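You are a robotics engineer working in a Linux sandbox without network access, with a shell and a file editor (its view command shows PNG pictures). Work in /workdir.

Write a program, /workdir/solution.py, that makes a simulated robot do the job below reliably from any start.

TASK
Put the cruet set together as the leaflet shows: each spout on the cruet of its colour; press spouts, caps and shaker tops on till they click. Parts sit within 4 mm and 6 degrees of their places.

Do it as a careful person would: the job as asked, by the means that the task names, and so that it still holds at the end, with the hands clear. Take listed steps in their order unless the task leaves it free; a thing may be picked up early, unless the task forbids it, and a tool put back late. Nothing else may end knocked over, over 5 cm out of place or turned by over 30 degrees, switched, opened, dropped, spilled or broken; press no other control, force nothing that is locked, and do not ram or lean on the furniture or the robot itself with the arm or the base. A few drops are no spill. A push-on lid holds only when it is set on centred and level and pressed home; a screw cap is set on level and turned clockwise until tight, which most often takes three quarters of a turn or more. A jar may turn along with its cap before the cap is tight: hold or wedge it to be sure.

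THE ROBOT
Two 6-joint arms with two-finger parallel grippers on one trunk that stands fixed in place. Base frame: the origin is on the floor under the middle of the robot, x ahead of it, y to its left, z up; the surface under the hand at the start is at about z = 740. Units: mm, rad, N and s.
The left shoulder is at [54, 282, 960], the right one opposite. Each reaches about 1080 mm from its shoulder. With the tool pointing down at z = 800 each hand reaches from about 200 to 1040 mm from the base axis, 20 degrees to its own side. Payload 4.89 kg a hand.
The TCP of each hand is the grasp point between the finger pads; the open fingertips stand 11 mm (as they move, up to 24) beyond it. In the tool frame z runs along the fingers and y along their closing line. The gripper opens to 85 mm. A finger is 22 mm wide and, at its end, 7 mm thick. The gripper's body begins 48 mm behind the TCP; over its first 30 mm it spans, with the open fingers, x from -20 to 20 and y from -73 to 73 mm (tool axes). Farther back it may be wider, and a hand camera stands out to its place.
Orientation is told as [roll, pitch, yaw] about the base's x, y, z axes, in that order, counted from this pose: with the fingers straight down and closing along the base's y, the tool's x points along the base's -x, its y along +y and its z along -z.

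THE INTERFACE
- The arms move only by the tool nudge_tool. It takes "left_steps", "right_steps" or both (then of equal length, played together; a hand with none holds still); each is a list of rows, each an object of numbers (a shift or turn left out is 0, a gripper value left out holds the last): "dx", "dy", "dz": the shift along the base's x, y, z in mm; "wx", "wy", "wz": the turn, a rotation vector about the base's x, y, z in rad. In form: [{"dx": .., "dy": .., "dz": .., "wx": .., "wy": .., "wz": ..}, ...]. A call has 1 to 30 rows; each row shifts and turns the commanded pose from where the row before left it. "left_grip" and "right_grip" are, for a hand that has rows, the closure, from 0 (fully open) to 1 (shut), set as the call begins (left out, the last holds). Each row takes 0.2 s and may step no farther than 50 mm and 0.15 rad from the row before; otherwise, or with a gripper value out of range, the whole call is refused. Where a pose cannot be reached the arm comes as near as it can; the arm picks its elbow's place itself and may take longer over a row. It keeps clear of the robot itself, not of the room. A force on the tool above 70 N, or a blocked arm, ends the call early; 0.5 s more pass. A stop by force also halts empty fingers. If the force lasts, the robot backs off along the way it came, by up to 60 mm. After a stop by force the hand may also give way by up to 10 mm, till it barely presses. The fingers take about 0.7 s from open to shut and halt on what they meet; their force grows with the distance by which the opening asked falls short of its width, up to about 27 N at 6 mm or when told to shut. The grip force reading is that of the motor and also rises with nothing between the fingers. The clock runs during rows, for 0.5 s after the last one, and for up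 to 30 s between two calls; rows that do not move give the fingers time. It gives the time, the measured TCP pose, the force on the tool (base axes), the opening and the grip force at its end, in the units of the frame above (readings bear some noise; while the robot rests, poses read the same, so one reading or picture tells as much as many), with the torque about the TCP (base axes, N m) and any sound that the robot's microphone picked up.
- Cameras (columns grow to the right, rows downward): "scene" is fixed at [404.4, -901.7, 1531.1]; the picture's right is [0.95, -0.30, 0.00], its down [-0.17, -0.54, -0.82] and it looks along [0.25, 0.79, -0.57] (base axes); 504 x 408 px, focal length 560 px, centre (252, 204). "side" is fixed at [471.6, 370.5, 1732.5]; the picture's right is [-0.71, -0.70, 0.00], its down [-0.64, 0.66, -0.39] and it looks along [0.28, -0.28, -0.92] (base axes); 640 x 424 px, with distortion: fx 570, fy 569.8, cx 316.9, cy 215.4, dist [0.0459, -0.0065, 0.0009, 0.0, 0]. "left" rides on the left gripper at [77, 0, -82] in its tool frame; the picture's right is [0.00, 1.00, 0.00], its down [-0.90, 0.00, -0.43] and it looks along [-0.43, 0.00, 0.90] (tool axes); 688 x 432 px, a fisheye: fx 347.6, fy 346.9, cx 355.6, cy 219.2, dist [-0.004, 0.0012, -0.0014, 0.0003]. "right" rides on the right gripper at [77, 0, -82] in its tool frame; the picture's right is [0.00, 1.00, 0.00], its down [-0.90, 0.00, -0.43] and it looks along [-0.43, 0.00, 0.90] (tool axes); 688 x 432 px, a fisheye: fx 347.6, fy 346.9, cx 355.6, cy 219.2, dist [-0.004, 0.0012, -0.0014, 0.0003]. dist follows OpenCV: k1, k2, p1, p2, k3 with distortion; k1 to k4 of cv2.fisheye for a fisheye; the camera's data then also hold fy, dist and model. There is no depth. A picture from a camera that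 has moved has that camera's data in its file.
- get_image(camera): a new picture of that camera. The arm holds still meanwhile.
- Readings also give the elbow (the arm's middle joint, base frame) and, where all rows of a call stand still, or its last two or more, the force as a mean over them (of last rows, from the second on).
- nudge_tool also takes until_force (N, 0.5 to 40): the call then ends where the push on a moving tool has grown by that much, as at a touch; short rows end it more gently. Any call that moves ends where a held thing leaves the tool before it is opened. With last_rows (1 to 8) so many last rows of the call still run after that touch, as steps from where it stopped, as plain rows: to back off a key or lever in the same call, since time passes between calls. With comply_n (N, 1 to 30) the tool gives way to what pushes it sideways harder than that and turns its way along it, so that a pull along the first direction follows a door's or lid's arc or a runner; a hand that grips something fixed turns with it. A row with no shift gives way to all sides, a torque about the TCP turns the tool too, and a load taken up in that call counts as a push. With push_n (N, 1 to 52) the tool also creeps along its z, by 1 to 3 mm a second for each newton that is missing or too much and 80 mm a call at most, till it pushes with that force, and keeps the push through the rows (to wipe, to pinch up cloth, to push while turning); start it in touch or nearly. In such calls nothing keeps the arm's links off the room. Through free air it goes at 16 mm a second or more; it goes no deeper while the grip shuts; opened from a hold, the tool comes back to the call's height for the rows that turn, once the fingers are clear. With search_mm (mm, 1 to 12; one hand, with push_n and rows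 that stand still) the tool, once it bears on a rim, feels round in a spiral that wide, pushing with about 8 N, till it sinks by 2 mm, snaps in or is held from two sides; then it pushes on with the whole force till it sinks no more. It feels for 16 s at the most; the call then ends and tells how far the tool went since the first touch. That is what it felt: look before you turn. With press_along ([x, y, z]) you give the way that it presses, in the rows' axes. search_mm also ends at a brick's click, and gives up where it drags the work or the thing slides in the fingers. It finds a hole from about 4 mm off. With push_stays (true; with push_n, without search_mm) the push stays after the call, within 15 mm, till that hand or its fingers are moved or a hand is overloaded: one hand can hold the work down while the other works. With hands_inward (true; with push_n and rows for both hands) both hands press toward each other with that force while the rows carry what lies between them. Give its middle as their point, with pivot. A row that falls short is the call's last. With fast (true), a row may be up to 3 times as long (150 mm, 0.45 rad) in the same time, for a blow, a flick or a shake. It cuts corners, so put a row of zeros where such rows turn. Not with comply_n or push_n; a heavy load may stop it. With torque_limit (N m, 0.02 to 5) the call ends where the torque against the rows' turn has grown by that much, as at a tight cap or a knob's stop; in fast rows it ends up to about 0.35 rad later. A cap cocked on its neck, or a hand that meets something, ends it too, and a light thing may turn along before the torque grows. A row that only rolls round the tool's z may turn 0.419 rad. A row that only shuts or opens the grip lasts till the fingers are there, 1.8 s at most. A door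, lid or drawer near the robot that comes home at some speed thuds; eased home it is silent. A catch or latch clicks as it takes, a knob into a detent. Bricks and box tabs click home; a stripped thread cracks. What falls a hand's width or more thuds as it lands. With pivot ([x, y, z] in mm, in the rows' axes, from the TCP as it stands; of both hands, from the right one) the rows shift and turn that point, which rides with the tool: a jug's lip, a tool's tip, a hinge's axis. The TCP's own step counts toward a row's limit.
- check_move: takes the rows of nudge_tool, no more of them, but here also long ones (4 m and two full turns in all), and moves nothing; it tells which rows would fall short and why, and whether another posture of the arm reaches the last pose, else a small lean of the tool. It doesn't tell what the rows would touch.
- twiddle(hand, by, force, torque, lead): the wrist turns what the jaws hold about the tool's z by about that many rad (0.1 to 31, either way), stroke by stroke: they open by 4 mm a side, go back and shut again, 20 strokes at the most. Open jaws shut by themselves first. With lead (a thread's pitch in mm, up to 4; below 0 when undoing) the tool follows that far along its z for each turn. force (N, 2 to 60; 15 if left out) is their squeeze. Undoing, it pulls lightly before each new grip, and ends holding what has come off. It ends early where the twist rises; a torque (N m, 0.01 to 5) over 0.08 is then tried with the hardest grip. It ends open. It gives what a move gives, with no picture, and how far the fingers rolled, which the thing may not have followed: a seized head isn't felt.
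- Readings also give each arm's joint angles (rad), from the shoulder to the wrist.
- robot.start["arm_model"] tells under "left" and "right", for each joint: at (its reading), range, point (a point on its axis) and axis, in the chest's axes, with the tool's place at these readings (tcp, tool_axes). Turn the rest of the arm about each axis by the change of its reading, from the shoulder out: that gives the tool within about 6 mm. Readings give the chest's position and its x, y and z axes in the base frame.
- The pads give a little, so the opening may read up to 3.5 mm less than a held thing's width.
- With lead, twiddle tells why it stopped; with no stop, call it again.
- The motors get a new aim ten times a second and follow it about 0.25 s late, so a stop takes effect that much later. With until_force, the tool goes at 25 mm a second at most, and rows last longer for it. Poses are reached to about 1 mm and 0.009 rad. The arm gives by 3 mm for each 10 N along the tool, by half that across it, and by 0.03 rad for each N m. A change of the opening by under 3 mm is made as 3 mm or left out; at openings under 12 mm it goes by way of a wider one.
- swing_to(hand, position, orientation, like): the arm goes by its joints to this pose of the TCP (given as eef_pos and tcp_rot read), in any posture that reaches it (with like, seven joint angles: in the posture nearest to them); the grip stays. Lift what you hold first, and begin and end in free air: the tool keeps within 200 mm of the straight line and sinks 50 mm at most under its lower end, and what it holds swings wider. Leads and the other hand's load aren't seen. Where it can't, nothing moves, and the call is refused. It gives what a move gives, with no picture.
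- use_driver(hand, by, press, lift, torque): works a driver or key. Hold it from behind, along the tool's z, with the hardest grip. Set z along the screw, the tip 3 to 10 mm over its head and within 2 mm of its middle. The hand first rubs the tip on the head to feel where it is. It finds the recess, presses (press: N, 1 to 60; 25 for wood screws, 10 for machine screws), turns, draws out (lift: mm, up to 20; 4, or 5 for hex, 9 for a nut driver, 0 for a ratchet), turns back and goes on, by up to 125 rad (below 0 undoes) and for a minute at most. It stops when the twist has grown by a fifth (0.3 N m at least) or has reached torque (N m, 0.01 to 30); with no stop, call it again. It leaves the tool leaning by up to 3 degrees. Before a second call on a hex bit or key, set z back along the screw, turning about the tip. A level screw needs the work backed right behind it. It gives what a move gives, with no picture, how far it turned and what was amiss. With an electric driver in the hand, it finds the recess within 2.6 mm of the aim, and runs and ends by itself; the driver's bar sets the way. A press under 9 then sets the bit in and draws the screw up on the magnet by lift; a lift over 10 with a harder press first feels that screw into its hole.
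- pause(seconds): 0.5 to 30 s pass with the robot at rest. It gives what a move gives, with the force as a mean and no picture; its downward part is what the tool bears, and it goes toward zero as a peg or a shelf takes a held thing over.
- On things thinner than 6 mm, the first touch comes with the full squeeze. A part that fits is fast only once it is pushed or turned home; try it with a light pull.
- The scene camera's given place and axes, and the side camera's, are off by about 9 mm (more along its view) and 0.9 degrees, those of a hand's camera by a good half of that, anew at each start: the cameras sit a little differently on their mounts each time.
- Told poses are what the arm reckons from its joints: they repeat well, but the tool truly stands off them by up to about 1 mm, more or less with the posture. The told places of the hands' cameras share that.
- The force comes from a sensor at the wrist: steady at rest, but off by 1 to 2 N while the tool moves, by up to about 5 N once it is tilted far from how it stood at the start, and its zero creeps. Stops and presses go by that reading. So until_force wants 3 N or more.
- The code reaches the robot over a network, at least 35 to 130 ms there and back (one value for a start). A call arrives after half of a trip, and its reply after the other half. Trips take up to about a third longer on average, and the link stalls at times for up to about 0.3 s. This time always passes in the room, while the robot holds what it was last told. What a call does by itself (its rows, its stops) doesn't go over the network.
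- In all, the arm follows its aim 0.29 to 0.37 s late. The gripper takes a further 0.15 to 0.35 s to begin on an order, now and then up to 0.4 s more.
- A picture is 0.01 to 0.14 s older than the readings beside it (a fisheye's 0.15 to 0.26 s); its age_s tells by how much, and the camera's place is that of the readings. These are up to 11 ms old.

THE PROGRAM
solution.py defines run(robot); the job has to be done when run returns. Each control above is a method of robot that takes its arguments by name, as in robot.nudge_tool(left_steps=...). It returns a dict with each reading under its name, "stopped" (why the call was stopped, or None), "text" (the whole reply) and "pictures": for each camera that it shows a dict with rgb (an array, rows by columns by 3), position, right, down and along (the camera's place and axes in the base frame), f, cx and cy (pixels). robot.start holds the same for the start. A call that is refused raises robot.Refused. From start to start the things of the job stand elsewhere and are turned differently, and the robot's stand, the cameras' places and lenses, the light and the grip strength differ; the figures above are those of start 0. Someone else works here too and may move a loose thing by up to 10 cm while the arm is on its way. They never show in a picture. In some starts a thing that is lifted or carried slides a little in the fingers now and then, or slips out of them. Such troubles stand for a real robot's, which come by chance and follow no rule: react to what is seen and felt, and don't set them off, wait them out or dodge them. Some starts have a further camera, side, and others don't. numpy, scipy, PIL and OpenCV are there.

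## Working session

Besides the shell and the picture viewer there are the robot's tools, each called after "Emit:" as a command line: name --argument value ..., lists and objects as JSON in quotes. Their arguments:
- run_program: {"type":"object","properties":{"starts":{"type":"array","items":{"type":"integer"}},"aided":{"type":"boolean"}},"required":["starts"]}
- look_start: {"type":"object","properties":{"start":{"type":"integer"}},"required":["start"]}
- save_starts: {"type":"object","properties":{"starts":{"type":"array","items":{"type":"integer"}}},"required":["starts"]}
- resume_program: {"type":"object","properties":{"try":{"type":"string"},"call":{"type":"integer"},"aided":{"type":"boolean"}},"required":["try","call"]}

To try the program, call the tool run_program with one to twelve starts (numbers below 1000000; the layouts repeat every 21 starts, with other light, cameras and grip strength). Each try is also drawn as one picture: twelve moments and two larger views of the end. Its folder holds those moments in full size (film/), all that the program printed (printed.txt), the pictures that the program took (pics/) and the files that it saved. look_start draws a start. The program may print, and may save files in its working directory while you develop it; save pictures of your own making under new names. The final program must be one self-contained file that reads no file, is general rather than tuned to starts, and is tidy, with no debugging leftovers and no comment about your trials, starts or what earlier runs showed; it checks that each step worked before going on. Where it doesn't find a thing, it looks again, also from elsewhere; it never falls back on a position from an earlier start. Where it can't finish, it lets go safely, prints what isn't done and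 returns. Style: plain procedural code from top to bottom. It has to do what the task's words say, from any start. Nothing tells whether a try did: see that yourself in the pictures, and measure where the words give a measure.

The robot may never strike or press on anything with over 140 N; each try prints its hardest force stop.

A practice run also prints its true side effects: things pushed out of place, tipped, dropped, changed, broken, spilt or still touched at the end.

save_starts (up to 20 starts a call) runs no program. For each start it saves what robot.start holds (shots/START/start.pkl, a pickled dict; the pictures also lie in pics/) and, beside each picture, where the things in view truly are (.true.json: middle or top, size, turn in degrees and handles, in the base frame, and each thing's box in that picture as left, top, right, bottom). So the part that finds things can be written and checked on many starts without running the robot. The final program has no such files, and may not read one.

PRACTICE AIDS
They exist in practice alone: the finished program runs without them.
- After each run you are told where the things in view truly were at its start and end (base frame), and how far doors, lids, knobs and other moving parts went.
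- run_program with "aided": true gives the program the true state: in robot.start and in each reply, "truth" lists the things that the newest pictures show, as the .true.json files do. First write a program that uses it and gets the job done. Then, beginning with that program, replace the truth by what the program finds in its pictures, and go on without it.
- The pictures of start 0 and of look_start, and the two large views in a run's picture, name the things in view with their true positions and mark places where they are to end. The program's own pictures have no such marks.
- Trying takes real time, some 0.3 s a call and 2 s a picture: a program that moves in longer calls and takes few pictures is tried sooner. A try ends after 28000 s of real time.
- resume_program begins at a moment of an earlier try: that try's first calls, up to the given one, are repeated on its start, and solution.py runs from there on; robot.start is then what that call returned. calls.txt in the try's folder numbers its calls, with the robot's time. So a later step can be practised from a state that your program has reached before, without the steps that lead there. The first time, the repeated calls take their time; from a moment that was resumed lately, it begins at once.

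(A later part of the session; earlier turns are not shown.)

```bash
cd /workdir; for s in 89 91; do echo "#### $s"; python3 drops.py 029 $s | cut -c1-210 | head -48; done; for s in 87 88 90 92; do echo "## $s"; python3 drops.py 029 $s | grep "==\|ASIDE\|DRAG\|RESCUE\|TOUCH\|!" | cut -c1-60 | tr '\n' '|'; echo; done
```

```text
#### 89
== short divider 1 DROP 0.05 [919 469 892]
  v14#42 2 upright truth  []
   PICK short [914 454 744] yaw 47.3 score 0.49 n 157 [0.2 -0.16 0.]
   TOUCH short divider 1 0.0 [0.48 -0.13 0.04]
== short divider 2 DROP 0.21 [931 392 891]
  v21#70 ['[984 391 744] score 0.26 tilt 0'] truth  [(short divide,[925,380,765],4]
   PICK short [981 388 744] yaw 47.4 score 0.26 n 140 [-2.85 -3.18 0.]
   TOUCH short divider 2 32.9 [0.12 0.06 32.89]
   TOUCH short divider 2 33.3 [0.06 0.32 33.33]
   TOUCH short divider 2 32.3 [0.12 -0.17 32.28]
   TOUCH short divider 2 33.0 [0.11 -0.39 32.97]
   TOUCH short divider 2 31.5 [-0.07 -0.97 31.49]
   TOUCH short divider 2 37.5 [-0.23 -0.26 37.45]
   SETDOWN 2.2 [674 224 786] [0. 0.15 0.] 
   PICK short [665 225 740] yaw -179 score 0.20 n 156 [-1.22 0.51 0.]
   TOUCH short divider 2 33.5 [0.98 -0.44 33.48]
   TOUCH short divider 2 33.0 [0.37 0.22 33.04]
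   TOUCH short divider 2 32.5 [0.5 -0.01 32.48]
   TOUCH short divider 2 34.8 [0.34 0.26 34.78]
   TOUCH short divider 2 33.1 [0.54 0.2 33.1]
   TOUCH short divider 2 35.2 [0.25 0.1 35.16]
   SETDOWN 2.2 [659 225 785] [0. 0. 0.] 
   PICK short [668 225 740] yaw -179 score 0.21 n 153 [1.33 0.36 0.]
   TOUCH short divider 2 32.5 [0.1 -0.08 32.5]
   TOUCH short divider 2 32.5 [0.84 0.15 32.52]
   TOUCH short divider 2 32.6 [0.75 0.19 32.64]
   TOUCH short divider 2 31.5 [0.47 -0.14 31.46]
   TOUCH short divider 2 33.3 [-0.35 -0.17 33.34]
   TOUCH short divider 2 33.5 [0.4 0.02 33.54]
   SETDOWN 2.1 [673 225 785] [0. 0. 0.] 
   PICK short [670 224 740] yaw -179 score 0.26 n 151 [3.47 -0.02 0.]
   TOUCH short divider 2 31.3 [-0.13 0.72 31.35]
   TOUCH short divider 2 33.2 [-0.06 0.09 33.19]
   TOUCH short divider 2 32.1 [0.11 -0.03 32.09]
   TOUCH short divider 2 33.8 [0.04 0.1 33.79]
   TOUCH short divider 2 33.5 [0.4 0.03 33.46]
   TOUCH short divider 2 32.2 [0.62 0.1 32.22]
   SETDOWN 2.2 [667 225 784] [0. 0. 0.] 
   PICK short [667 225 740] yaw -179 score 0.22 n 156 [0.7 1.09 0.]
   TOUCH short divider 2 33.1 [0.08 -0.06 33.09]
   TOUCH short divider 2 32.5 [0.29 0.3 32.54]
   TOUCH short divider 2 32.2 [-0.27 0.16 32.16]
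   TOUCH short divider 2 34.3 [0.02 0.35 34.35]
   TOUCH short divider 2 33.5 [0.45 0.23 33.51]
   TOUCH short divider 2 34.3 [-0.51 0.18 34.32]
   SETDOWN 2.1 [671 225 785] [0. 0. 0.] 
   PICK short [671 225 740] yaw -179 score 0.23 n 153 [4.35 0.18 0.]
   TOUCH short divider 2 31.9 [0.18 -0.19 31.87]
#### 91
== short divider 1 DROP 0.1 [905 413 891]
   FALLEN short [907 402 745] yaw 52.0 score 0.47 n 490 -> (short [906 402 746] yaw 51.9 score 0.45 n 731,middle,[919 ,392,752],tilt 70
  v17#48 ['[962 412 743] score 0.41 tilt 0'] truth  [(short divide,[919,393,753],70]
   ASIDE short [962 412 743] yaw 54.4 score 0.41 n 192 {yaw: 0.00,pitch: 
   PICK short [962 411 743] yaw 54.1 score 0.35 n 119 [-0.48 -0.23 0.]
   SETDOWN 6.7 [598 159 785] [0. 0. -0.52] 
   RESCUE ([931,408,767],[0. ,0.01,0.91],{pitch: 0.0,width: 33.95,wide: 53.95,room: -0.21,cost: 3.82}
   FALLEN short [906 402 748] yaw 52.0 score 0.48 n 491 -> (short [906 402 746] yaw 51.9 score 0.48 n 732,middle,[919,392,752],tilt 71
  v23#68 ['[598 159 739] score 0.35 tilt 0'] truth  [(short divide,[919,393,753],70]
   RESCUE ([931,408 ,767],[0. ,0.01,0.91],{pitch: 0.0,width: 34.10,wide: 54.10,room: 4.34,cost: 1.25}
   SETDOWN 3.0 [642 200 785] [0. 0. 0.] 
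   PICK short [599 160 739] yaw -30.5 score 0.34 n 147 [1.2 0.58 0.]
   TOUCH short divider 1 0.4 [0.1 -0.1 0.36]
== short divider 2 DROP -0.19 [642 200 891]
  v30#116 ['[649 199 739] score 0.27 tilt 0'] truth  [(short divide,[649,200,757],0]
   PICK short [648 199 739] yaw 178 score 0.36 n 149 [-0.28 -0.57 0.]
   TOUCH short divider 2 -0.2 [-0.21 -0.37 -0.18]
== long divider DROP -0.04 [1000 374 894]
   FALLEN long [1013 355 756] yaw 74.4 score 0.32 n 502 -> (long [1012 355 756] yaw 74.7 score 0.32 n 1005,middle,[1029,351,754],tilt 97
  v40#150 0 upright truth  [(long divider,[1029,352,756],95]
   RESCUE False
   FALLEN long [1014 355 754] yaw 74.9 score 0.28 n 625 -> (long [1012 355 756] yaw 74.3 score 0.35 n 1010,middle,[1029,351,754],tilt 97
  v45#160 0 upright truth  [(long divider,[1029,352,756],95]
   RESCUE False
   FALLEN long [1013 355 756] yaw 74.5 score 0.36 n 561 -> (long [1012 355 756] yaw 74.3 score 0.33 n 999,middle,[1029,351,754],tilt 97
  v50#170 0 upright truth  [(long divider,[1029,352,756],95]
   RESCUE False
   FALLEN long [1013 355 756] yaw 74.5 score 0.28 n 712 -> (long [1012 355 757] yaw 74.3 score 0.32 n 1003,middle,[1029,351,755],tilt 97
  v55#180 0 upright truth  [(long divider,[1029,352,756],95]
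   RESCUE False
   FALLEN long [1012 355 751] yaw 73.7 score 0.30 n 609 -> (long [1012 355 756] yaw 74.4 score 0.33 n 1002,middle,[1029,351 ,754],tilt 97
## 87
== short divider 1 DROP -0.16 [460 809 891]|   TOUCH short divider 1 -0.4 [0.3 0.25 -0.4]|== short divider 2 DROP 0.5 [481 673 892]|== long divider DROP 0.28 [534 714 892]|   TOUCH long divider -0.7 [0.05 -0.11 -0.67]|
## 88
== short divider 1 DROP -0.06 [456 824 891]|   RESCUE ([459,827,767],[-0. ,-0. ,1.17],{pitch: 0.0,width:|   TOUCH short divider 1 2.3 [0.15 -0.17 2.3]|== short divider 2 DROP 0.35 [475 732 891]|   RESCUE ([444,723,768],[0. ,-0.09,-1.48],{pitch: 0.0,width|   TOUCH short divider 2 0.0 [0.47 0.03 0.]|== long divider DROP -0.17 [563 847 891]|   TOUCH long divider 3.0 [0.11 -0.11 3.03]|
## 90
== short divider 1 DROP 0.11 [939 299 890]|   TOUCH short divider 1 -0.3 [-0.32 -0.26 -0.32]|== short divider 2 DROP 0.37 [946 196 893]|   TOUCH short divider 2 22.4 [0.03 -0.23 22.44]|   TOUCH short divider 2 0.2 [0.55 -0.12 0.23]|== long divider DROP 0.04 [974 206 894]|   TOUCH long divider 33.7 [0.11 -0.46 33.7]|   TOUCH long divider 0.4 [-0.06 0.12 0.41]|
## 92
== short divider 1 DROP 0.08 [930 357 891]|   TOUCH short divider 1 0.2 [0.48 -0.05 0.24]|== short divider 2 DROP 0.17 [942 295 892]|   TOUCH short divider 2 -0.1 [0.01 -0.14 -0.12]|== long divider DROP 0.35 [933 210 894]|   TOUCH long divider 19.5 [0.73 -0.22 19.53]|   TOUCH long divider 1.0 [0.29 -0.03 1.01]|
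```

```bash
cd /workdir; ls; wc -l src/*.py
```

```text
build.py
dev.py
digest.py
drops.py
e1.py
e2.py
e3.py
ed.py
exp1.py
exp2.py
exp3.py
exp4.py
exp5.py
exp6.py
exp7.py
exp8.py
exp9.py
fine0.pkl
fine1.pkl
he0.npy
he6.npy
hooks.py
inhand.py
kin.py
lib0.py
meas.py
mont.py
o0.txt
o1.txt
pics
pressstat.py
reach.py
reach2.py
runs
shots
solution.py
solution_0020.py
src
src_0013
src_0018
src_0020
src_0022
src_0026
start0
summ.py
t1.py
t10.py
t11.py
t12.py
t13.py
t14.py
t15.py
t16.py
t17.py
t18.py
t19.py
t2.py
t20.py
t21.py
t22.py
t23.py
t24.py
t25.py
t3.py
t4.py
t5.py
t6.py
t7.py
t8.py
t9.py
tr.py
tune.py
v
vis0.py
  172 src/a_head.py
  350 src/b_vision.py
  160 src/c_motion.py
  330 src/d_world.py
  672 src/e_hands.py
 1684 total
```

```bash
cd /workdir; cat src/a_head.py; cat src/c_motion.py
```

```text
"""Puts the cruet set together in the order of its leaflet, with one arm and that arm's hand camera."""
import cv2
import numpy as np
from scipy.optimize import least_squares, linear_sum_assignment
from scipy.spatial.transform import Rotation

# Heights in the base frame (mm).
TABLE = 740.0
TRAY_FLOOR = TABLE + 4
STAND_FLOOR = TABLE + 12

# The leaflet: the cell of each bottle in the stand, and for each step the part, what carries it and its foot there.
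CELLS = {'brown': (-56, 28), 'black': (0, 28), 'blue': (56, 28),
         'yellow': (-56, -28), 'white': (0, -28), 'red': (56, -28)}
SHAKERS, CRUETS = ('black', 'white'), ('brown', 'blue', 'yellow', 'red')
STEPS = ([dict(name=f'short divider {k + 1}', shape='short', on='stand', foot=(x, 0, 12), yaw=np.pi / 2)
          for k, x in enumerate((-28, 28))]
         + [dict(name='long divider', shape='long', on='stand', foot=(0, 0, 12))]
         + [dict(name=f'{c} bottle', shape='bottle', colour=c, on='stand', foot=(*CELLS[c], 12)) for c in SHAKERS]
         + [dict(name=f'{c} shaker top', shape='top', on=f'{c} bottle', foot=(0, 0, 76)) for c in SHAKERS]
         + [dict(name=f'{c} bottle', shape='bottle', colour=c, on='stand', foot=(*CELLS[c], 12)) for c in CRUETS]
         + [dict(name=f'{c} spout', shape='spout', colour=c, on=f'{c} bottle', foot=(0, 0, 76)) for c in CRUETS]
         + [dict(name=f'{c} spout cap', shape='cap', on=f'{c} spout', foot=(0, 0, 22)) for c in CRUETS])
# Colours as the logarithms of red to green, of blue to green and of brightness to that of the whole picture.
COLOURS = {'black': (0, 0, -0.6), 'white': (0, 0, 0.65), 'brown': (0.33, -0.18, -0.45), 'red': (0.95, -0.06, -0.1),
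           'yellow': (0.15, -0.9, 0.35), 'blue': (-0.4, 0.42, 0.1)}
# The hues of the wooden and of the plain parts, and how far the light may change them.
HUES = {'short': (0.48, -0.43, 0.47), 'long': (0.48, -0.43, 0.47), 'top': (0, 0, 0.3), 'cap': (0, 0, 0.3)}
# For each part: the fingertips' height over its foot, its width there, the opening to come with, how deep it goes in.
GRIPS = {'short': (21, 6, 22, 34), 'long': (21, 6, 22, 34), 'bottle': (67, 33.6, 47, 34),
         'top': (1.5, 35.7, 46, 12), 'spout': (1.5, 35.7, 46, 12), 'cap': (1.5, 16, 27, 10)}
DIVIDERS, LIDS = ('short', 'long'), ('top', 'spout', 'cap')
TRAYS = {'teal': ('bottle', 'spout'), 'grey': ('long', 'short', 'top', 'cap')}

# A shape is a stack of solids (foot, top, half length, half width, corner radius) over the middle of its foot.
SOLIDS = {
    'stand': [(0, 46, 93, 65, 0)],
    'tray': [(0, 12, 130, 150, 18)],
    'easel': [(0, 100, 260, 130, 0), (100, 200, 260, 90, 0), (200, 330, 260, 50, 0)],
    'short': [(0, 34, 56, 3, 0)],
    'long': [(0, 34, 84, 3, 0)],
    'bottle': [(1.3, 59, 23, 23, 2.5), (59, 76.2, 16.6, 16.6, 16.6), (76.2, 88, 12.8, 12.8, 12.8)],
    'spout': [(0, 14.5, 18, 18, 18), (14.5, 22, 8, 8, 8), (22, 31, 4, 4, 4)],
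    'top': [(0, 14.5, 18, 18, 18)],
    'cap': [(0, 14.6, 8.1, 8.1, 8.1)],
    'clip': [(0, 10, 6.5, 8.5, 0)],
}
HOLLOWS = {'stand': (12, 60, 81, 53, 0), 'tray': (4, 30, 126, 146, 14)}
# Further level lines (height, half length, half width, corner radius) that show on a shape.
LINES = {'stand': [(46, 81, 53, 0)], 'bottle': [(88, 10.4, 10.4, 10.4)],
         'spout': [(32, 1.3, 1.3, 1.3), (0, 14.3, 14.3, 14.3)], 'top': [(16, 16.6, 16.6, 16.6), (0, 14.3, 14.3, 14.3)],
         'cap': [(16, 6.8, 6.8, 6.8), (0, 4.2, 4.2, 4.2)]}
# The sides of the dividers' notches (place along the divider, foot, top).
NOTCHES = {'short': [(x, 17, 34) for x in (-3.5, 3.5)], 'long': [(x, 0, 17) for x in (-31.5, -24.5, 24.5, 31.5)]}
# The angles by which a fallen part may be tipped over, and turned about its own axis or, a divider, sloped.
TIPS = {**{divider: [(0, 0), (1.57, 0), (0, 0.33), (1.57, 0.33)] for divider in DIVIDERS},
        'bottle': [(0, 0), (0.4, 0), (1.1, 0), (1.1, 0.78), (1.57, 0), (1.57, 0.78), (1.9, 0)],
        **{lid: [(angle, 0) for angle in (0, 0.7, 1.57, 2.31, np.pi)] for lid in LIDS}}
# The lines by which a shape is first spotted, and the turn after which it looks the same (0 if it is round).
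MARKS = {'stand': [(46, 93, 65, 0), (46, 81, 53, 0)], 'tray': [(12, 130, 150, 18)], 'short': [(34, 56, 3, 0)],
         'long': [(34, 84, 3, 0)], 'bottle': [(88, 13.3, 13.3, 13.3), (88, 10.3, 10.3, 10.3)],
         'spout': [(15, 17.8, 17.8, 17.8)], 'top': [(15, 17.5, 17.5, 17.5)], 'cap': [(15, 7.7, 7.7, 7.7)]}
FLAT_MARKS = {'short': [(6, 56, 17, 0)], 'long': [(6, 84, 17, 0)]}
FACES = {'bottle': [(65, 20, 20, 4), (65, 18.5, 18.5, 8), (76.5, 15.3, 15.3, 15.3), (71, 17, 17, 17), (82, 14, 14, 14)],
         'spout': [(16, r, r, r) for r in (11, 13, 15)], 'top': [(16, r, r, r) for r in (5, 11, 14)],
         'cap': [(16, r, r, r) for r in (2, 5)], 'short': [(34, 50, 1, 0)], 'long': [(34, 78, 1, 0)]}
PERIOD = {'stand': np.pi, 'tray': np.pi, 'short': np.pi, 'long': np.pi, 'bottle': np.pi / 2,
          'spout': 0, 'top': 0, 'cap': 0}

UP = np.array([0.0, 0.0, 1.0])
POINTING_DOWN = np.diag([-1.0, 1.0, -1.0])
PARKING = np.array([320.0, -560.0, 1200.0])
CHEST_CLEARANCE = 260.0
HANDOVER = np.array([450.0, 0.0, 1120.0])
CAMERA_PLACE = np.array([77.0, 0.0, -82.0])
CAMERA_AXES = Rotation.from_euler('xz', [-25.47, 90], degrees=True).as_matrix()

state = {}


def turn(vector):
    return Rotation.from_rotvec(vector).as_matrix()


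def spin(yaw):
    return turn([0, 0, yaw])


def heading(yaw):
    return np.array([np.cos(yaw), np.sin(yaw), 0.0])


def yaw_of(axes):
    return np.arctan2(axes[1, 0], axes[0, 0])


def tool_axes(yaw, pitch=0.0, roll=0.0):
    return Rotation.from_euler('xyz', [roll, pitch, yaw]).as_matrix() @ POINTING_DOWN


def at_height(point, z):
    return np.array([point[0], point[1], z], float)


def apart(a, b):
    return np.hypot(a[0] - b[0], a[1] - b[1])


def fingertip(width):
    """How far the fingertips stand beyond the TCP at this opening."""
    return np.interp(width, [0, 9, 17, 34, 43, 51, 69, 85], [24, 24.6, 24.4, 23.3, 22.4, 20.8, 17, 11])


def hand_boxes(width):
    """The fingers and their links as boxes in the tool frame: (x from, x to, y from, y to, z from, z to)."""
    gap, tip = width / 2, fingertip(width)
    boxes = [(-11.5, 11.5, gap - 0.3, gap + 8, tip - 39, tip + 0.3), (-14, 14, gap + 6, gap + 16, tip - 48, tip - 12),
             (-20, 20, min(gap + 2, 22), gap + 40, -62, tip - 46)]
    return boxes + [(a, b, -d, -c, e, f) for a, b, c, d, e, f in boxes]


def thing(shape, place, axes, **more):
    return dict(shape=shape, place=np.array(place, float), axes=axes, **more)


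def upright(item):
    return item['axes'][2, 2] > 0.9


def height_of(shape):
    return SOLIDS[shape][-1][1]


def middle_of(item):
    return item['place'] + item['axes'][:, 2] * height_of(item['shape']) / 2


def radius_of(shape):
    """The radius of a ball round the shape's middle that holds all of it."""
    _, _, a, b, corner = SOLIDS[shape][0]
    return np.hypot(np.hypot(a - corner, b - corner) + corner, height_of(shape) / 2)


def tipped(shape, middle, angle, twist=0.0):
    """A part that is tipped over by this angle: a divider onto its face, the others about the base's y axis."""
    axes = turn([0, twist, 0]) @ turn([angle, 0, 0]) if shape in DIVIDERS else turn([0, angle, 0]) @ spin(twist)
    return thing(shape, middle - axes[:, 2] * height_of(shape) / 2, axes)


def upside_down(item):
    return dict(item, place=2 * middle_of(item) - item['place'], axes=item['axes'] @ turn([0, np.pi, 0]))


def solid_distance(solid, points):
    foot, top, a, b, radius = solid
    dx, dy, z = np.abs(points[..., 0]) - a + radius, np.abs(points[..., 1]) - b + radius, points[..., 2]
    across = np.hypot(np.maximum(dx, 0), np.maximum(dy, 0)) + np.minimum(np.maximum(dx, dy), 0) - radius
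    return np.maximum(across, np.maximum(foot - z, z - top))


def distance_to(item, points):
    """How far points lie outside a thing."""
    points = (points - item['place']) @ item['axes']
    distance = np.min([solid_distance(solid, points) for solid in SOLIDS[item['shape']]], axis=0)
    if item['shape'] in HOLLOWS:
        distance = np.maximum(distance, -solid_distance(HOLLOWS[item['shape']], points))
    return distance


def beside(item, points):
    """How far points lie outside an upright thing, seen from above."""
    return solid_distance((-np.inf, np.inf, *SOLIDS[item['shape']][0][2:]), (points - item['place']) @ item['axes'])

# ---------------------------------------------------------------- moving

def reading(name):
    return np.array(state['reply'][f"{state['hand']}_{name}"], float)


def opening():
    return float(reading('gripper_width'))


def measured_pose():
    return reading('eef_pos'), Rotation.from_euler('xyz', reading('tcp_rot')).as_matrix() @ POINTING_DOWN


def posture(place, axes):
    """For a tool pose: the wrist's distance from the shoulder, the last joint's angle, the heading, the wrist's z."""
    side = 1 if state['hand'] == 'left' else -1
    wrist = place - 242 * axes[:, 2] - state['shoulder']
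    bearing = np.arctan2(wrist[1], wrist[0]) + side * np.arcsin(min(1.0, 134 / np.hypot(*wrist[:2])))
    link = np.cross(axes[:, 2], heading(bearing + np.pi / 2))
    link /= np.linalg.norm(link)
    wrist = wrist - 100 * link
    roll = np.arctan2(np.cross(link, axes[:, 0]) @ axes[:, 2], -link @ axes[:, 0])
    return np.hypot(wrist @ heading(bearing), wrist[2]), roll, bearing, wrist[2] + state['shoulder'][2]


def reachable(place, axes, farthest=802):
    """Whether the working arm gets to this pose and keeps clear of the table, the chest and the parked arm."""
    distance, roll, _, height = posture(place, axes)
    wrist = place - 242 * axes[:, 2]
    return (150 < distance < farthest and abs(roll) < 2.9 and height > TABLE + 145
            and min(place[0], wrist[0]) > CHEST_CLEARANCE - 30 and apart(wrist, PARKING) > 270)


def bearing_at(place):
    """The tool's yaw at which, pointing down at this place, the last joint is in the middle of its range."""
    return posture(at_height(place, 900), POINTING_DOWN)[2]


def send(rows, **options):
    """Plays rows of (shift, turn), keeping track of the pose, of clicks and of the held part. Tells whether all ran."""
    hand = state['hand']
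    for first in range(0, len(rows), 30):
        part = rows[first:first + 30]
        steps = [dict(zip(('dx', 'dy', 'dz', 'wx', 'wy', 'wz'), map(float, row))) for row in part]
        state['reply'] = reply = state['robot'].nudge_tool(**{f'{hand}_steps': steps}, **options)
        sounds = ' '.join(line for line in reply['text'].split('\n') if line.startswith('heard'))
        state['clicked'] |= 'snap' in sounds or 'click' in sounds
        if 'left the tool' in reply['text']:
            state['reply'] = state['robot'].pause(seconds=1.0)
        if state['held'] and opening() < 3:
            #log 'LOST', state['held']['shape'], reading('eef_pos')
            state['held'], state['last seen'] = None, at_height(reading('eef_pos'), TABLE)
        if reply['stopped'] or 'out of reach' in reply['text']:
            state['place'], state['axes'] = measured_pose()
            return False
        for row in part:
            state['place'], state['axes'] = state['place'] + row[:3], turn(row[3:]) @ state['axes']
    return True


def angles_of(place, axes):
    """The tool's roll, pitch and yaw, with the yaw counted so that the last joint stays within its range."""
    roll, pitch, yaw = Rotation.from_matrix(axes @ POINTING_DOWN).as_euler('xyz')
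    middle = sum(posture(place, axes)[1:3])
    return np.array([roll, pitch, middle + (yaw - middle + np.pi) % (2 * np.pi) - np.pi])


def drawn_in(place, axes):
    """The place itself, or the nearest one toward the shoulder that the arm reaches with these axes."""
    inward = at_height(state['shoulder'] - place, 0) / apart(state['shoulder'], place)
    while posture(place, axes)[0] > 810 and apart(state['shoulder'], place) > 400:
        place = place + 3 * inward
    return place


def rows_through(poses, step=45.0):
    """Rows that take the tool from its commanded pose through these poses in straight lines."""
    rows = []
    place, axes = state['place'], state['axes']
    for goal, goal_axes in poses:
        start, first, last = place, angles_of(place, axes), angles_of(goal, goal_axes)
        count = int(max(np.linalg.norm(goal - start) / step, np.linalg.norm(last - first) / 0.125)) + 1
        for s in np.arange(1, count + 1) / count:
            r = tool_axes(*(first + s * (last - first))[::-1])
            p = goal if s == 1 else drawn_in(start + s * (goal - start), r)
            row = np.r_[p - place, Rotation.from_matrix(r @ axes.T).as_rotvec()]
            pieces = int(max(np.linalg.norm(row[:3]) / 49, np.linalg.norm(row[3:]) / 0.148)) + 1
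            rows += [row / pieces] * pieces
            place, axes = p, r
    return rows


def move(*poses, step=45.0, still=0, **options):
    """Moves through the poses and rests there for some rows. Tells whether it arrived."""
    arrived = send(rows_through(poses, step) + [np.zeros(6)] * still, **options)
    if arrived and still >= 2:
        place, axes = measured_pose()
        state['place'] = state['place'] + 0.6 * (place - state['place'])
        state['axes'] = turn(0.5 * Rotation.from_matrix(axes @ state['axes'].T).as_rotvec()) @ state['axes']
    return arrived


def shift(by, **options):
    return move((state['place'] + by, state['axes']), **options)


def grip(width):
    """The option that sets the fingers to this opening as a move begins."""
    return {f"{state['hand']}_grip": float(np.clip(1 - width / 85.2, 0, 1))}


def set_opening(width):
    send([np.zeros(6)], **grip(width))


def look():
    """A picture from the hand camera. The arm has to be at rest."""
    picture = state['robot'].get_image(camera=state['hand'])['pictures'][state['hand']]
    return make_view(picture, reading('eef_pos'), opening())


def take_hand(hand):
    state['hand'] = hand
    model = state['robot'].start['arm_model'][hand]
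    state['shoulder'] = np.array(state['robot'].start['chest position']) + model['point'][0]
    state['place'], state['axes'] = measured_pose()


def play_of(part):
    """The room to leave under a carried part, which may slide down between the pads."""
    return 24 if part['shape'] == 'bottle' else 14


def clear_height():
    """The TCP's height at which the fingers and what they hold pass over everything."""
    top = max([TRAY_FLOOR + height_of('bottle')] + [part['place'][2] + height_of(part['shape']) for part in seated()])
    held = state['held']
    return top + (max(42, play_of(held) - (state['axes'] @ held['place'])[2]) if held else 44)


def travel(place, axes, height, **options):
    """Goes up to this height, over to the place and down to it."""
    start, start_axes = state['place'], state['axes']
    over = drawn_in(at_height(place, max(height, place[2])), axes)
    poses = [(over, axes)] + [(place, axes)] * bool(np.linalg.norm(over - place) > 1)
    if start[2] < height - 1:
        poses.insert(0, (drawn_in(at_height(start, height), start_axes), start_axes))
    return move(*poses, **options)


def look_at(target, distance, yaw=0.0, pitch=0.15):
    """A picture of the target from this far off, or from as near as the arm gets. yaw is counted from the arm's."""
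    axes = tool_axes(bearing_at(target) + yaw, pitch)
    place = target - axes @ (CAMERA_PLACE + distance * np.array([-0.31, 0, 0.95]))
    height = clear_height()
    place = np.array([max(place[0], CHEST_CLEARANCE + max(0, 242 * axes[0, 2])), place[1], max(place[2], height)])
    travel(drawn_in(place, axes), axes, height, still=3, **({} if state['held'] else grip(85.2)))
    return look()
```

```bash
cd /workdir; cat src/d_world.py
```

```text
# ---------------------------------------------------------------- what is where

def seated(stand=None):
    """The parts that are in the stand, in the base frame."""
    stand = stand or state['stand']
    return [dict(part, place=stand['place'] + stand['axes'] @ part['place'], axes=stand['axes'] @ part['axes'])
            for part in state['seated']]


def known(but=None):
    """All known things but this one."""
    items = [state['stand'], *state['trays'].values(), *seated(), *state['loose']]
    return [item for item in items
            if not but or item['shape'] != but['shape'] or apart(item['place'], but['place']) > 12]


def tray_under(place):
    return next((tray for tray in state['trays'].values() if beside(tray, place) < 0), None)


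def back_of(tray):
    return tray['axes'][:, 1] * np.sign(tray['axes'][:, 1] @ (tray['place'] - state['shoulder']))


def clips():
    """The clips on the grey tray in which the dividers stand at first."""
    return [thing('clip', tray['place'] + x * tray['axes'][:, 0] + y * back_of(tray) + 4 * UP, tray['axes'])
            for name, tray in state['trays'].items() if name == 'grey' for x in (-45, 45) for y in (0, 55, 110)]


def on_floor(place):
    """The point under this place on the floor of the stand or of a tray, or on the table."""
    floor = STAND_FLOOR if beside(state['stand'], place) < 0 else TRAY_FLOOR if tray_under(place) else TABLE
    return at_height(place, state['stand']['place'][2] + floor - TABLE)


def rested(item):
    """The thing raised or lowered so that it rests on the floor under its middle."""
    return dict(item, place=item['place'] + (on_floor(middle_of(item))[2] - rims_of(item)[:, 2].min()) * UP)


def find_stand(robot):
    """Finds the stand, beginning where the scene camera is aimed, and measures the hand camera's mount on it."""
    scene = robot.start['pictures']['scene']
    eye, along = np.array(scene['position'], float), np.array(scene['along'], float)
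    aim = eye + along * (TABLE - eye[2]) / along[2]
    for aside, yaw in ((0, 0), (0, 1.2), (250, 0), (-250, 0), (500, 0), (-500, 0)):
        centre = aim + aside * heading(bearing_at(aim) + np.pi / 2)
        view = look_at(centre, 450, yaw)
        guesses = [search(view, dict(guess, place=guess['place'] + lift * UP), 10, 2, (-0.03, 0, 0.03))
                   for guess in spot(view, 'stand', centre, 330, 4) for lift in (-12, 0, 12)]
        stand = best_of(fit([view], guess, [5, 5, 5, 0, 0, 0.05]) for guess in guesses)
        #log 'guess', show(stand)
        if stand['score'] < 0.25:
            continue
        stand['place'] = at_height(stand['place'], TABLE)
        views = [look_at(stand['place'] + 40 * UP, 205, yaw, pitch)
                 for yaw, pitch in ((-1.8, 0), (-0.6, -0.35), (0, 0.1), (0.6, 0.35), (1.8, 0))]
        mount, stand, miss = fit_mount(views, stand)
        worst = min(measure(mounted(view, mount), stand)['score'] for view in views)
        #log 'mount', mount[:3], np.degrees(mount[3:]), show(stand), miss, worst
        if miss < 0.3 and worst > 0.3:
            state['mount'], state['stand'] = mount, stand
            return True
    return False


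def stand_from_afar(yaw):
    """The likeliest pose of the stand in a new view from farther off, the same way round as before."""
    old = state['stand']
    view = look_at(old['place'], 330, yaw)
    guesses = [dict(guess, axes=guess['axes'] @ spin(np.pi * (guess['axes'][:, 0] @ old['axes'][:, 0] < 0)))
               for guess in spot(view, 'stand', old['place'], 150, 5)]
    return best_of(measure(view, guess, 5, seated(guess) + in_hand(view), (-0.02, 0, 0.02))
                   for guess in guesses + [old])


def follow_stand(view):
    """Measures the stand in this view or, if it is not where it was, from farther off. Tells whether it was seen."""
    others = seated() + state['loose'] + in_hand(view)
    near = fit([view], state['stand'], [1, 1, 0, 0, 0, 0.01], others)
    moved = measure(view, state['stand'], 6, others, (-0.02, 0, 0.02))
    stand, needed = (near, 0.24) if near['score'] > 0.8 * moved['score'] else (moved, 0.28)
    #log 'stand', show(stand), stand['place'] - state['stand']['place']
    for yaw in (0, 1.0, -1.0):
        if stand['score'] < needed:
            stand, needed = stand_from_afar(yaw), 0.25
            #log 'stand again', show(stand), stand['place'] - state['stand']['place']
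    if stand['score'] >= needed:
        state['stand'] = stand
    return stand['score'] >= needed


def redness(view, tray):
    """The logarithm of red to green on the greenest quarter of a tray's floor."""
    grid = np.linspace(-1, 1, 21)
    floor = np.array([[120 * x, 140 * y, 4] for x in grid for y in grid])
    pixels = project(view, tray['place'] + floor @ tray['axes'].T)
    red, green, _ = sample(view['rgb'], pixels[sample(clear_mask(view), pixels) > 0.99]).T + 1.0
    return np.percentile(np.log(red / green), 25)


def find_trays():
    """Finds the teal and the grey tray, which lie on opposite sides of the stand."""
    centre = state['stand']['place']
    trays = []
    for yaw, pitch in ((0, 0.15), (0.6, 0), (-0.6, 0), (1.5, 0.2)):
        view = look_at(centre, 480, yaw, pitch)
        guesses = [measure(view, guess, 8, yaws=(-0.02, 0, 0.02)) for guess in spot(view, 'tray', centre, 450, 8)]
        trays += [dict(tray, redness=redness(view, tray)) for tray in guesses
                  if tray['score'] > 0.22 and tray['count'] > 400 and 190 < apart(tray['place'], centre) < 430]
        #log 'trays?', [(show(tray), tray['redness']) for tray in trays]
        pairs = [(teal, grey) for teal in trays for grey in trays if teal['redness'] < grey['redness'] - 0.15
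                 and apart(teal['place'], grey['place']) > 0.88 * sum(apart(t['place'], centre) for t in (teal, grey))]
        if pairs:
            teal, grey = max(pairs, key=lambda pair: sum(tray['score'] * tray['count'] for tray in pair))
            state['trays'].update(teal=teal, grey=grey)
            return


def lay_out_table():
    """Notes the middle of the work, with x pointing away from the robot, and the room of the leaflet behind it."""
    middle, yaw = state['stand']['place'], bearing_at(state['stand']['place'])
    if state['trays']:
        teal, grey = state['trays']['teal']['place'], state['trays']['grey']['place']
        back = np.cross(teal - grey, UP)
        back *= np.sign(back @ heading(yaw))
        middle, yaw = (teal + grey) / 2, np.arctan2(back[1], back[0])
    state['table'] = dict(place=middle, axes=spin(yaw))
    state['easel'] = thing('easel', middle + 315 * heading(yaw), spin(yaw + np.pi / 2))


def on_table(back, left):
    return state['table']['place'] + state['table']['axes'] @ [back, left, 0]


def follow_tray(name, views):
    """Measures a tray anew, near where it was or else anywhere in the first of these views."""
    old = state['trays'][name]
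    for guesses in ([old], spot(views[0], 'tray', old['place'], 130, 3)):
        tray = best_of(measure(view, guess, 8, state['loose'], (-0.03, 0, 0.03)) for view in views for guess in guesses)
        #log 'TRAY', name, show(tray), tray['place'] - old['place']
        if tray['score'] > 0.25:
            state['trays'][name] = tray
            return


def still_wanted(shape):
    done = [part['name'] for part in state['seated']]
    return [step for step in STEPS if step['shape'] == shape and step['name'] not in done]


def crowded(part, others):
    """Whether another thing takes up the room of this one."""
    room = SOLIDS[part['shape']][0][3] - 2
    return any(distance_to(other, middle_of(part)) < room for other in others if other['shape'] != 'tray')


def upright_guesses(view, shape, centre):
    """Things of this shape that seem to stand near the centre, on a floor or on the stand's rim."""
    tray = tray_under(centre) if shape in DIVIDERS else None
    mark, stand, guesses = MARKS[shape][0][0], state['stand'], []
    for guess in spot(view, shape, on_floor(centre), 200, len(still_wanted(shape)) + 5, tray):
        place = on_sight(view, guess['place'] + mark * UP, on_floor(guess['place'])[2] + mark)
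        guesses.append(dict(guess, place=on_floor(place)))
    if apart(stand['place'], centre) < 150:
        guesses += spot(view, shape, stand['place'] + height_of('stand') * UP, 100, 3)
    return guesses


def standing(views, shape, centre):
    """Things of this shape that stand near the centre, lids perhaps upside down, and show alike in both views."""
    others, found = known(), []
    yaws = np.arange(0, np.pi / 2, 0.13) if shape == 'bottle' else [0.0]
    for view in views:
        for guess in upright_guesses(view, shape, centre):
            guess = measure(view, guess, 3, others, yaws)
            if shape in DIVIDERS:
                guess = measure(view, search(view, guess, 1, 1, others=others, stretch=45), 1, others)
            shade = shade_of(views, guess, others)
            if shade is None or crowded(guess, others) or not hue_fits(shape, shade):
                continue
            for pose in [guess] + [upside_down(guess)] * (shape in ('top', 'cap')):
                fits = [fit([each], pose, [0.7, 0.7, 0, 0, 0, 0.01 * bool(PERIOD[shape])], others) for each in views]
                scores = [each['score'] for each in fits if each['count']] or [0]
                found.append(dict(pose, score=min(scores) - 0.12 * (len(scores) < 2), shade=shade))
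    on_tray, off_tray = {'long': (0.26, 0.26), 'cap': (0.17, 0.31)}.get(shape, (0.17, 0.22))
    return [part for part in found
            if part['score'] > (0.3 if not upright(part) else on_tray if tray_under(part['place']) else off_tray)]


def survey(centre, shapes, yaw=0.0):
    """Looks at a place from two sides and notes the parts of these shapes that stand there. Gives the views."""
    views = [look_at(centre, 310, yaw, 0.05), look_at(centre, 310, yaw + 0.9, 0.3)]
    for name, tray in state['trays'].items():
        if apart(tray['place'], centre) < 150:
            follow_tray(name, views)
    for shape in [shape for shape in shapes if still_wanted(shape)]:
        old, parts = [part for part in state['loose'] if part['shape'] == shape], []
        state['loose'] = [part for part in state['loose'] if part['shape'] != shape]
        for part in ranked(standing(views, shape, centre)):
            before = next((other for other in old if apart(other['place'], part['place']) < 15), part)
            if (upright(part) or not upright(before)) and not crowded(part, parts):
                parts.append(dict(part, shade=before['shade']))
        parts += [part for part in old if apart(part['place'], centre) > 170
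                  and all(apart(part['place'], other['place']) > 15 for other in parts)]
        colours = [step.get('colour') for step in still_wanted(shape)]
        costs = np.array([[(shade_gap(part['shade'], COLOURS[colour]) ** 2 if colour else 0) - 0.3 * part['score']
                           for colour in colours] for part in parts]).reshape(-1, len(colours))
        for k, c in zip(*linear_sum_assignment(np.minimum(costs, 0.4))):
            if costs[k, c] < 0.4:
                state['loose'].append(dict(parts[k], colour=colours[c]))
                state['shades'].setdefault((shape, colours[c]), parts[k]['shade'])
                #log 'LOOSE', colours[c], show(parts[k]), 'tilt %.0f' % np.degrees(np.arccos(np.clip(parts[k]['axes'][2, 2], -1, 1))), parts[k]['shade']
    return views


def patches(views, shape, shade, centre):
    """Places near the centre, low down or on the stand, that show a patch of this shade and hold no known thing."""
    size = {'cap': 6, 'top': 9, 'spout': 9, 'bottle': 17}.get(shape, 13)
    grid = np.arange(-200, 201, 2.5)
    ys, zs, xs = np.meshgrid(grid, np.arange(size, 125, 10), grid)
    points = at_height(centre, TABLE) + np.stack([xs, ys, zs], axis=-1)
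    scores = patch_scores(views, points, shade, size / 2.5)
    scores[(zs > size + 25) & (beside(state['stand'], points) > 10)] = -1
    scores[(points - state['table']['place']) @ state['table']['axes'][:, 0] < -215] = -1
    for other in known():
        near = np.linalg.norm(points - middle_of(other), axis=-1) < radius_of(other['shape'])
        scores[near] -= distance_to(other, points[near]) < 0
    places = []
    for _ in range(8 if shape == 'bottle' else 12):
        places.append(points[np.unravel_index(scores.argmax(), scores.shape)])
        scores[np.linalg.norm((points - places[-1]) * [1, 1, 0.5], axis=-1) < 2.5 * size] = -1
    return places


def lying_at(views, shape, shade, place):
    """The likeliest pose, of any kind, of a thing of this shape and shade near this place. Score 0 if there is none."""
    others, guesses, best = known(), [], dict(score=0.0)
    size, by_stand = radius_of(shape), beside(state['stand'], place) < 30
    step = np.clip(size / 9, 1.5, 4)
    for tip in TIPS[shape]:
        leaning = tip[1] if shape in DIVIDERS else np.sin(tip[0]) > 0.1
        span = 2 * np.pi if leaning else PERIOD[shape]
        low = middle_of(rested(tipped(shape, place, *tip)))[2]
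        for z in [low] + [place[2]] * bool(by_stand and place[2] > low + 15):
            level = shape != 'bottle' and z == low and not tip[1]
            for view in views[:1 if shape in DIVIDERS else 2]:
                guess = dict(tipped(shape, on_sight(view, place, z), *tip), level=level)
                guesses.append(search(view, guess, 0.4 * size + 5, step, np.arange(0, span + 0.01, 1.6 * step / size),
                                      others))
    guesses = ranked(guesses)[:5]
    for guess in guesses + [dict(guess, level=False) for guess in guesses if guess['level'] and shape in DIVIDERS]:
        spread = [5, 5, 1, 0.02, 0.02, 0.15] if guess['level'] else [5, 5, 5, 0.15, 0.15, 0.15]
        for reaches in ((9, 6), (6, 4), (4, 2.5, 1.5)):
            if shape in DIVIDERS:
                guess = search(views[0], guess, 1, 1, (0, np.pi), others, stretch=40)
            guess = fit(views, guess, spread, others, reaches=reaches)
        seen, rims = shade_of(views, guess, others), rims_of(guess)
        alike = seen is not None and shade_gap(seen, shade) < 0.25 + 0.25 * np.hypot(*shade[:2])
        free = (all(distance_to(other, rims).min() > -4 for other in others) and rims[:, 2].min() > TABLE - 4
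                and beside(state['easel'], rims).min() > -60
                and not crowded(guess, [other for other in others if other['shape'] == shape or shape in DIVIDERS]))
        #log '  fallen?', show(guess), 'tilt %.0f' % np.degrees(np.arccos(np.clip(guess['axes'][2, 2], -1, 1))), seen, free
        if alike and free and guess['score'] > best['score']:
            best = dict(guess, shade=shade)
    return best


def divider_places(views, shape, centre):
    """Places near the centre where edges of no known thing look like those of a divider, flat or on edge."""
    places = []
    for view in views:
        mask = clear_mask(view).copy()
        for item in known():
            for pixel in project(view, item['place'] + outline(view, item, step=1.5)[0] @ item['axes'].T):
                cv2.circle(mask, np.round(pixel).astype(int), 2, 0, -1)
        for marks, level, count in ((FLAT_MARKS, 0, 3), (MARKS, 0, 3), (MARKS, 42, 1)):
            guesses = spot(dict(view, clear=mask), shape, on_floor(centre) + level * UP, 200, count, marks=marks)
            places += [(rank, guess['place'] + (marks[shape][0][0] - 3) * UP) for rank, guess in enumerate(guesses)]
    return [place for _, place in sorted(places, key=lambda each: each[0])]


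def find_fallen(views, kind, centre):
    """Looks for a part of this kind that lies near the centre, and notes it if a nearer look bears it out."""
    shape, shade, guesses = kind[0], state['shades'][kind], []
    places = patches(views, shape, shade, centre)
    if shape in DIVIDERS:
        places = divider_places(views, shape, centre) + places[:4]
    for place in places:
        guesses.append(lying_at(views, shape, shade, place))
        if guesses[-1]['score'] > 0.3:
            break
    for guess in ranked(guess for guess in guesses if guess['score'] > 0.15)[:2]:
        near = [look_at(middle_of(guess), 200, yaw, pitch) for yaw, pitch in ((0, 0.25), (-0.8, -0.25), (0.8, -0.25))]
        part = lying_at(near, shape, shade, middle_of(guess))
        #log 'FALLEN', show(guess), '->', part['score'] and (show(part), 'middle', middle_of(part), 'tilt %.0f' % np.degrees(np.arccos(np.clip(part['axes'][2, 2], -1, 1))))
        if part['score'] > (0.1 if shape == 'bottle' else 0.165):
            axes = spin(yaw_of(part['axes'])) if part['axes'][2, 2] > 0.995 else part['axes']
            state['loose'].append(dict(part, axes=axes, colour=kind[1]))
            return


def kind_of(part):
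    return part['shape'], part.get('colour')


def missing(kind):
    """Whether fewer loose parts of this kind are known than are still wanted."""
    wanted = sum(kind_of(step) == kind for step in still_wanted(kind[0]))
    return sum(kind_of(part) == kind for part in state['loose']) < wanted


def loose_part(step):
    """A loose part for this step, a stray one first. If one of its kind is missing, looks round for that."""
    kind, home = kind_of(step), 'teal' if step['shape'] in TRAYS['teal'] else 'grey'
    places = [state.pop('last seen')] * 2 if 'last seen' in state else []
    places += [state['trays'][home]['place']] if state['trays'] else []
    places += [on_table(-40, left) for left in (0, 200, -200, 400, -400)]
    for place in places:
        if missing(kind):
            views = survey(place, TRAYS[home], -0.5 * (state['searches'] % 4))
            state['searches'] += 1
            if missing(kind) and kind in state['shades']:
                find_fallen(views, kind, place)
            #log-search kind, place
    return min((part for part in state['loose'] if kind_of(part) == kind), default=None, key=lambda part: (
        upright(part), bool(tray_under(part['place'])), apart(part['place'], state['shoulder'])))
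```

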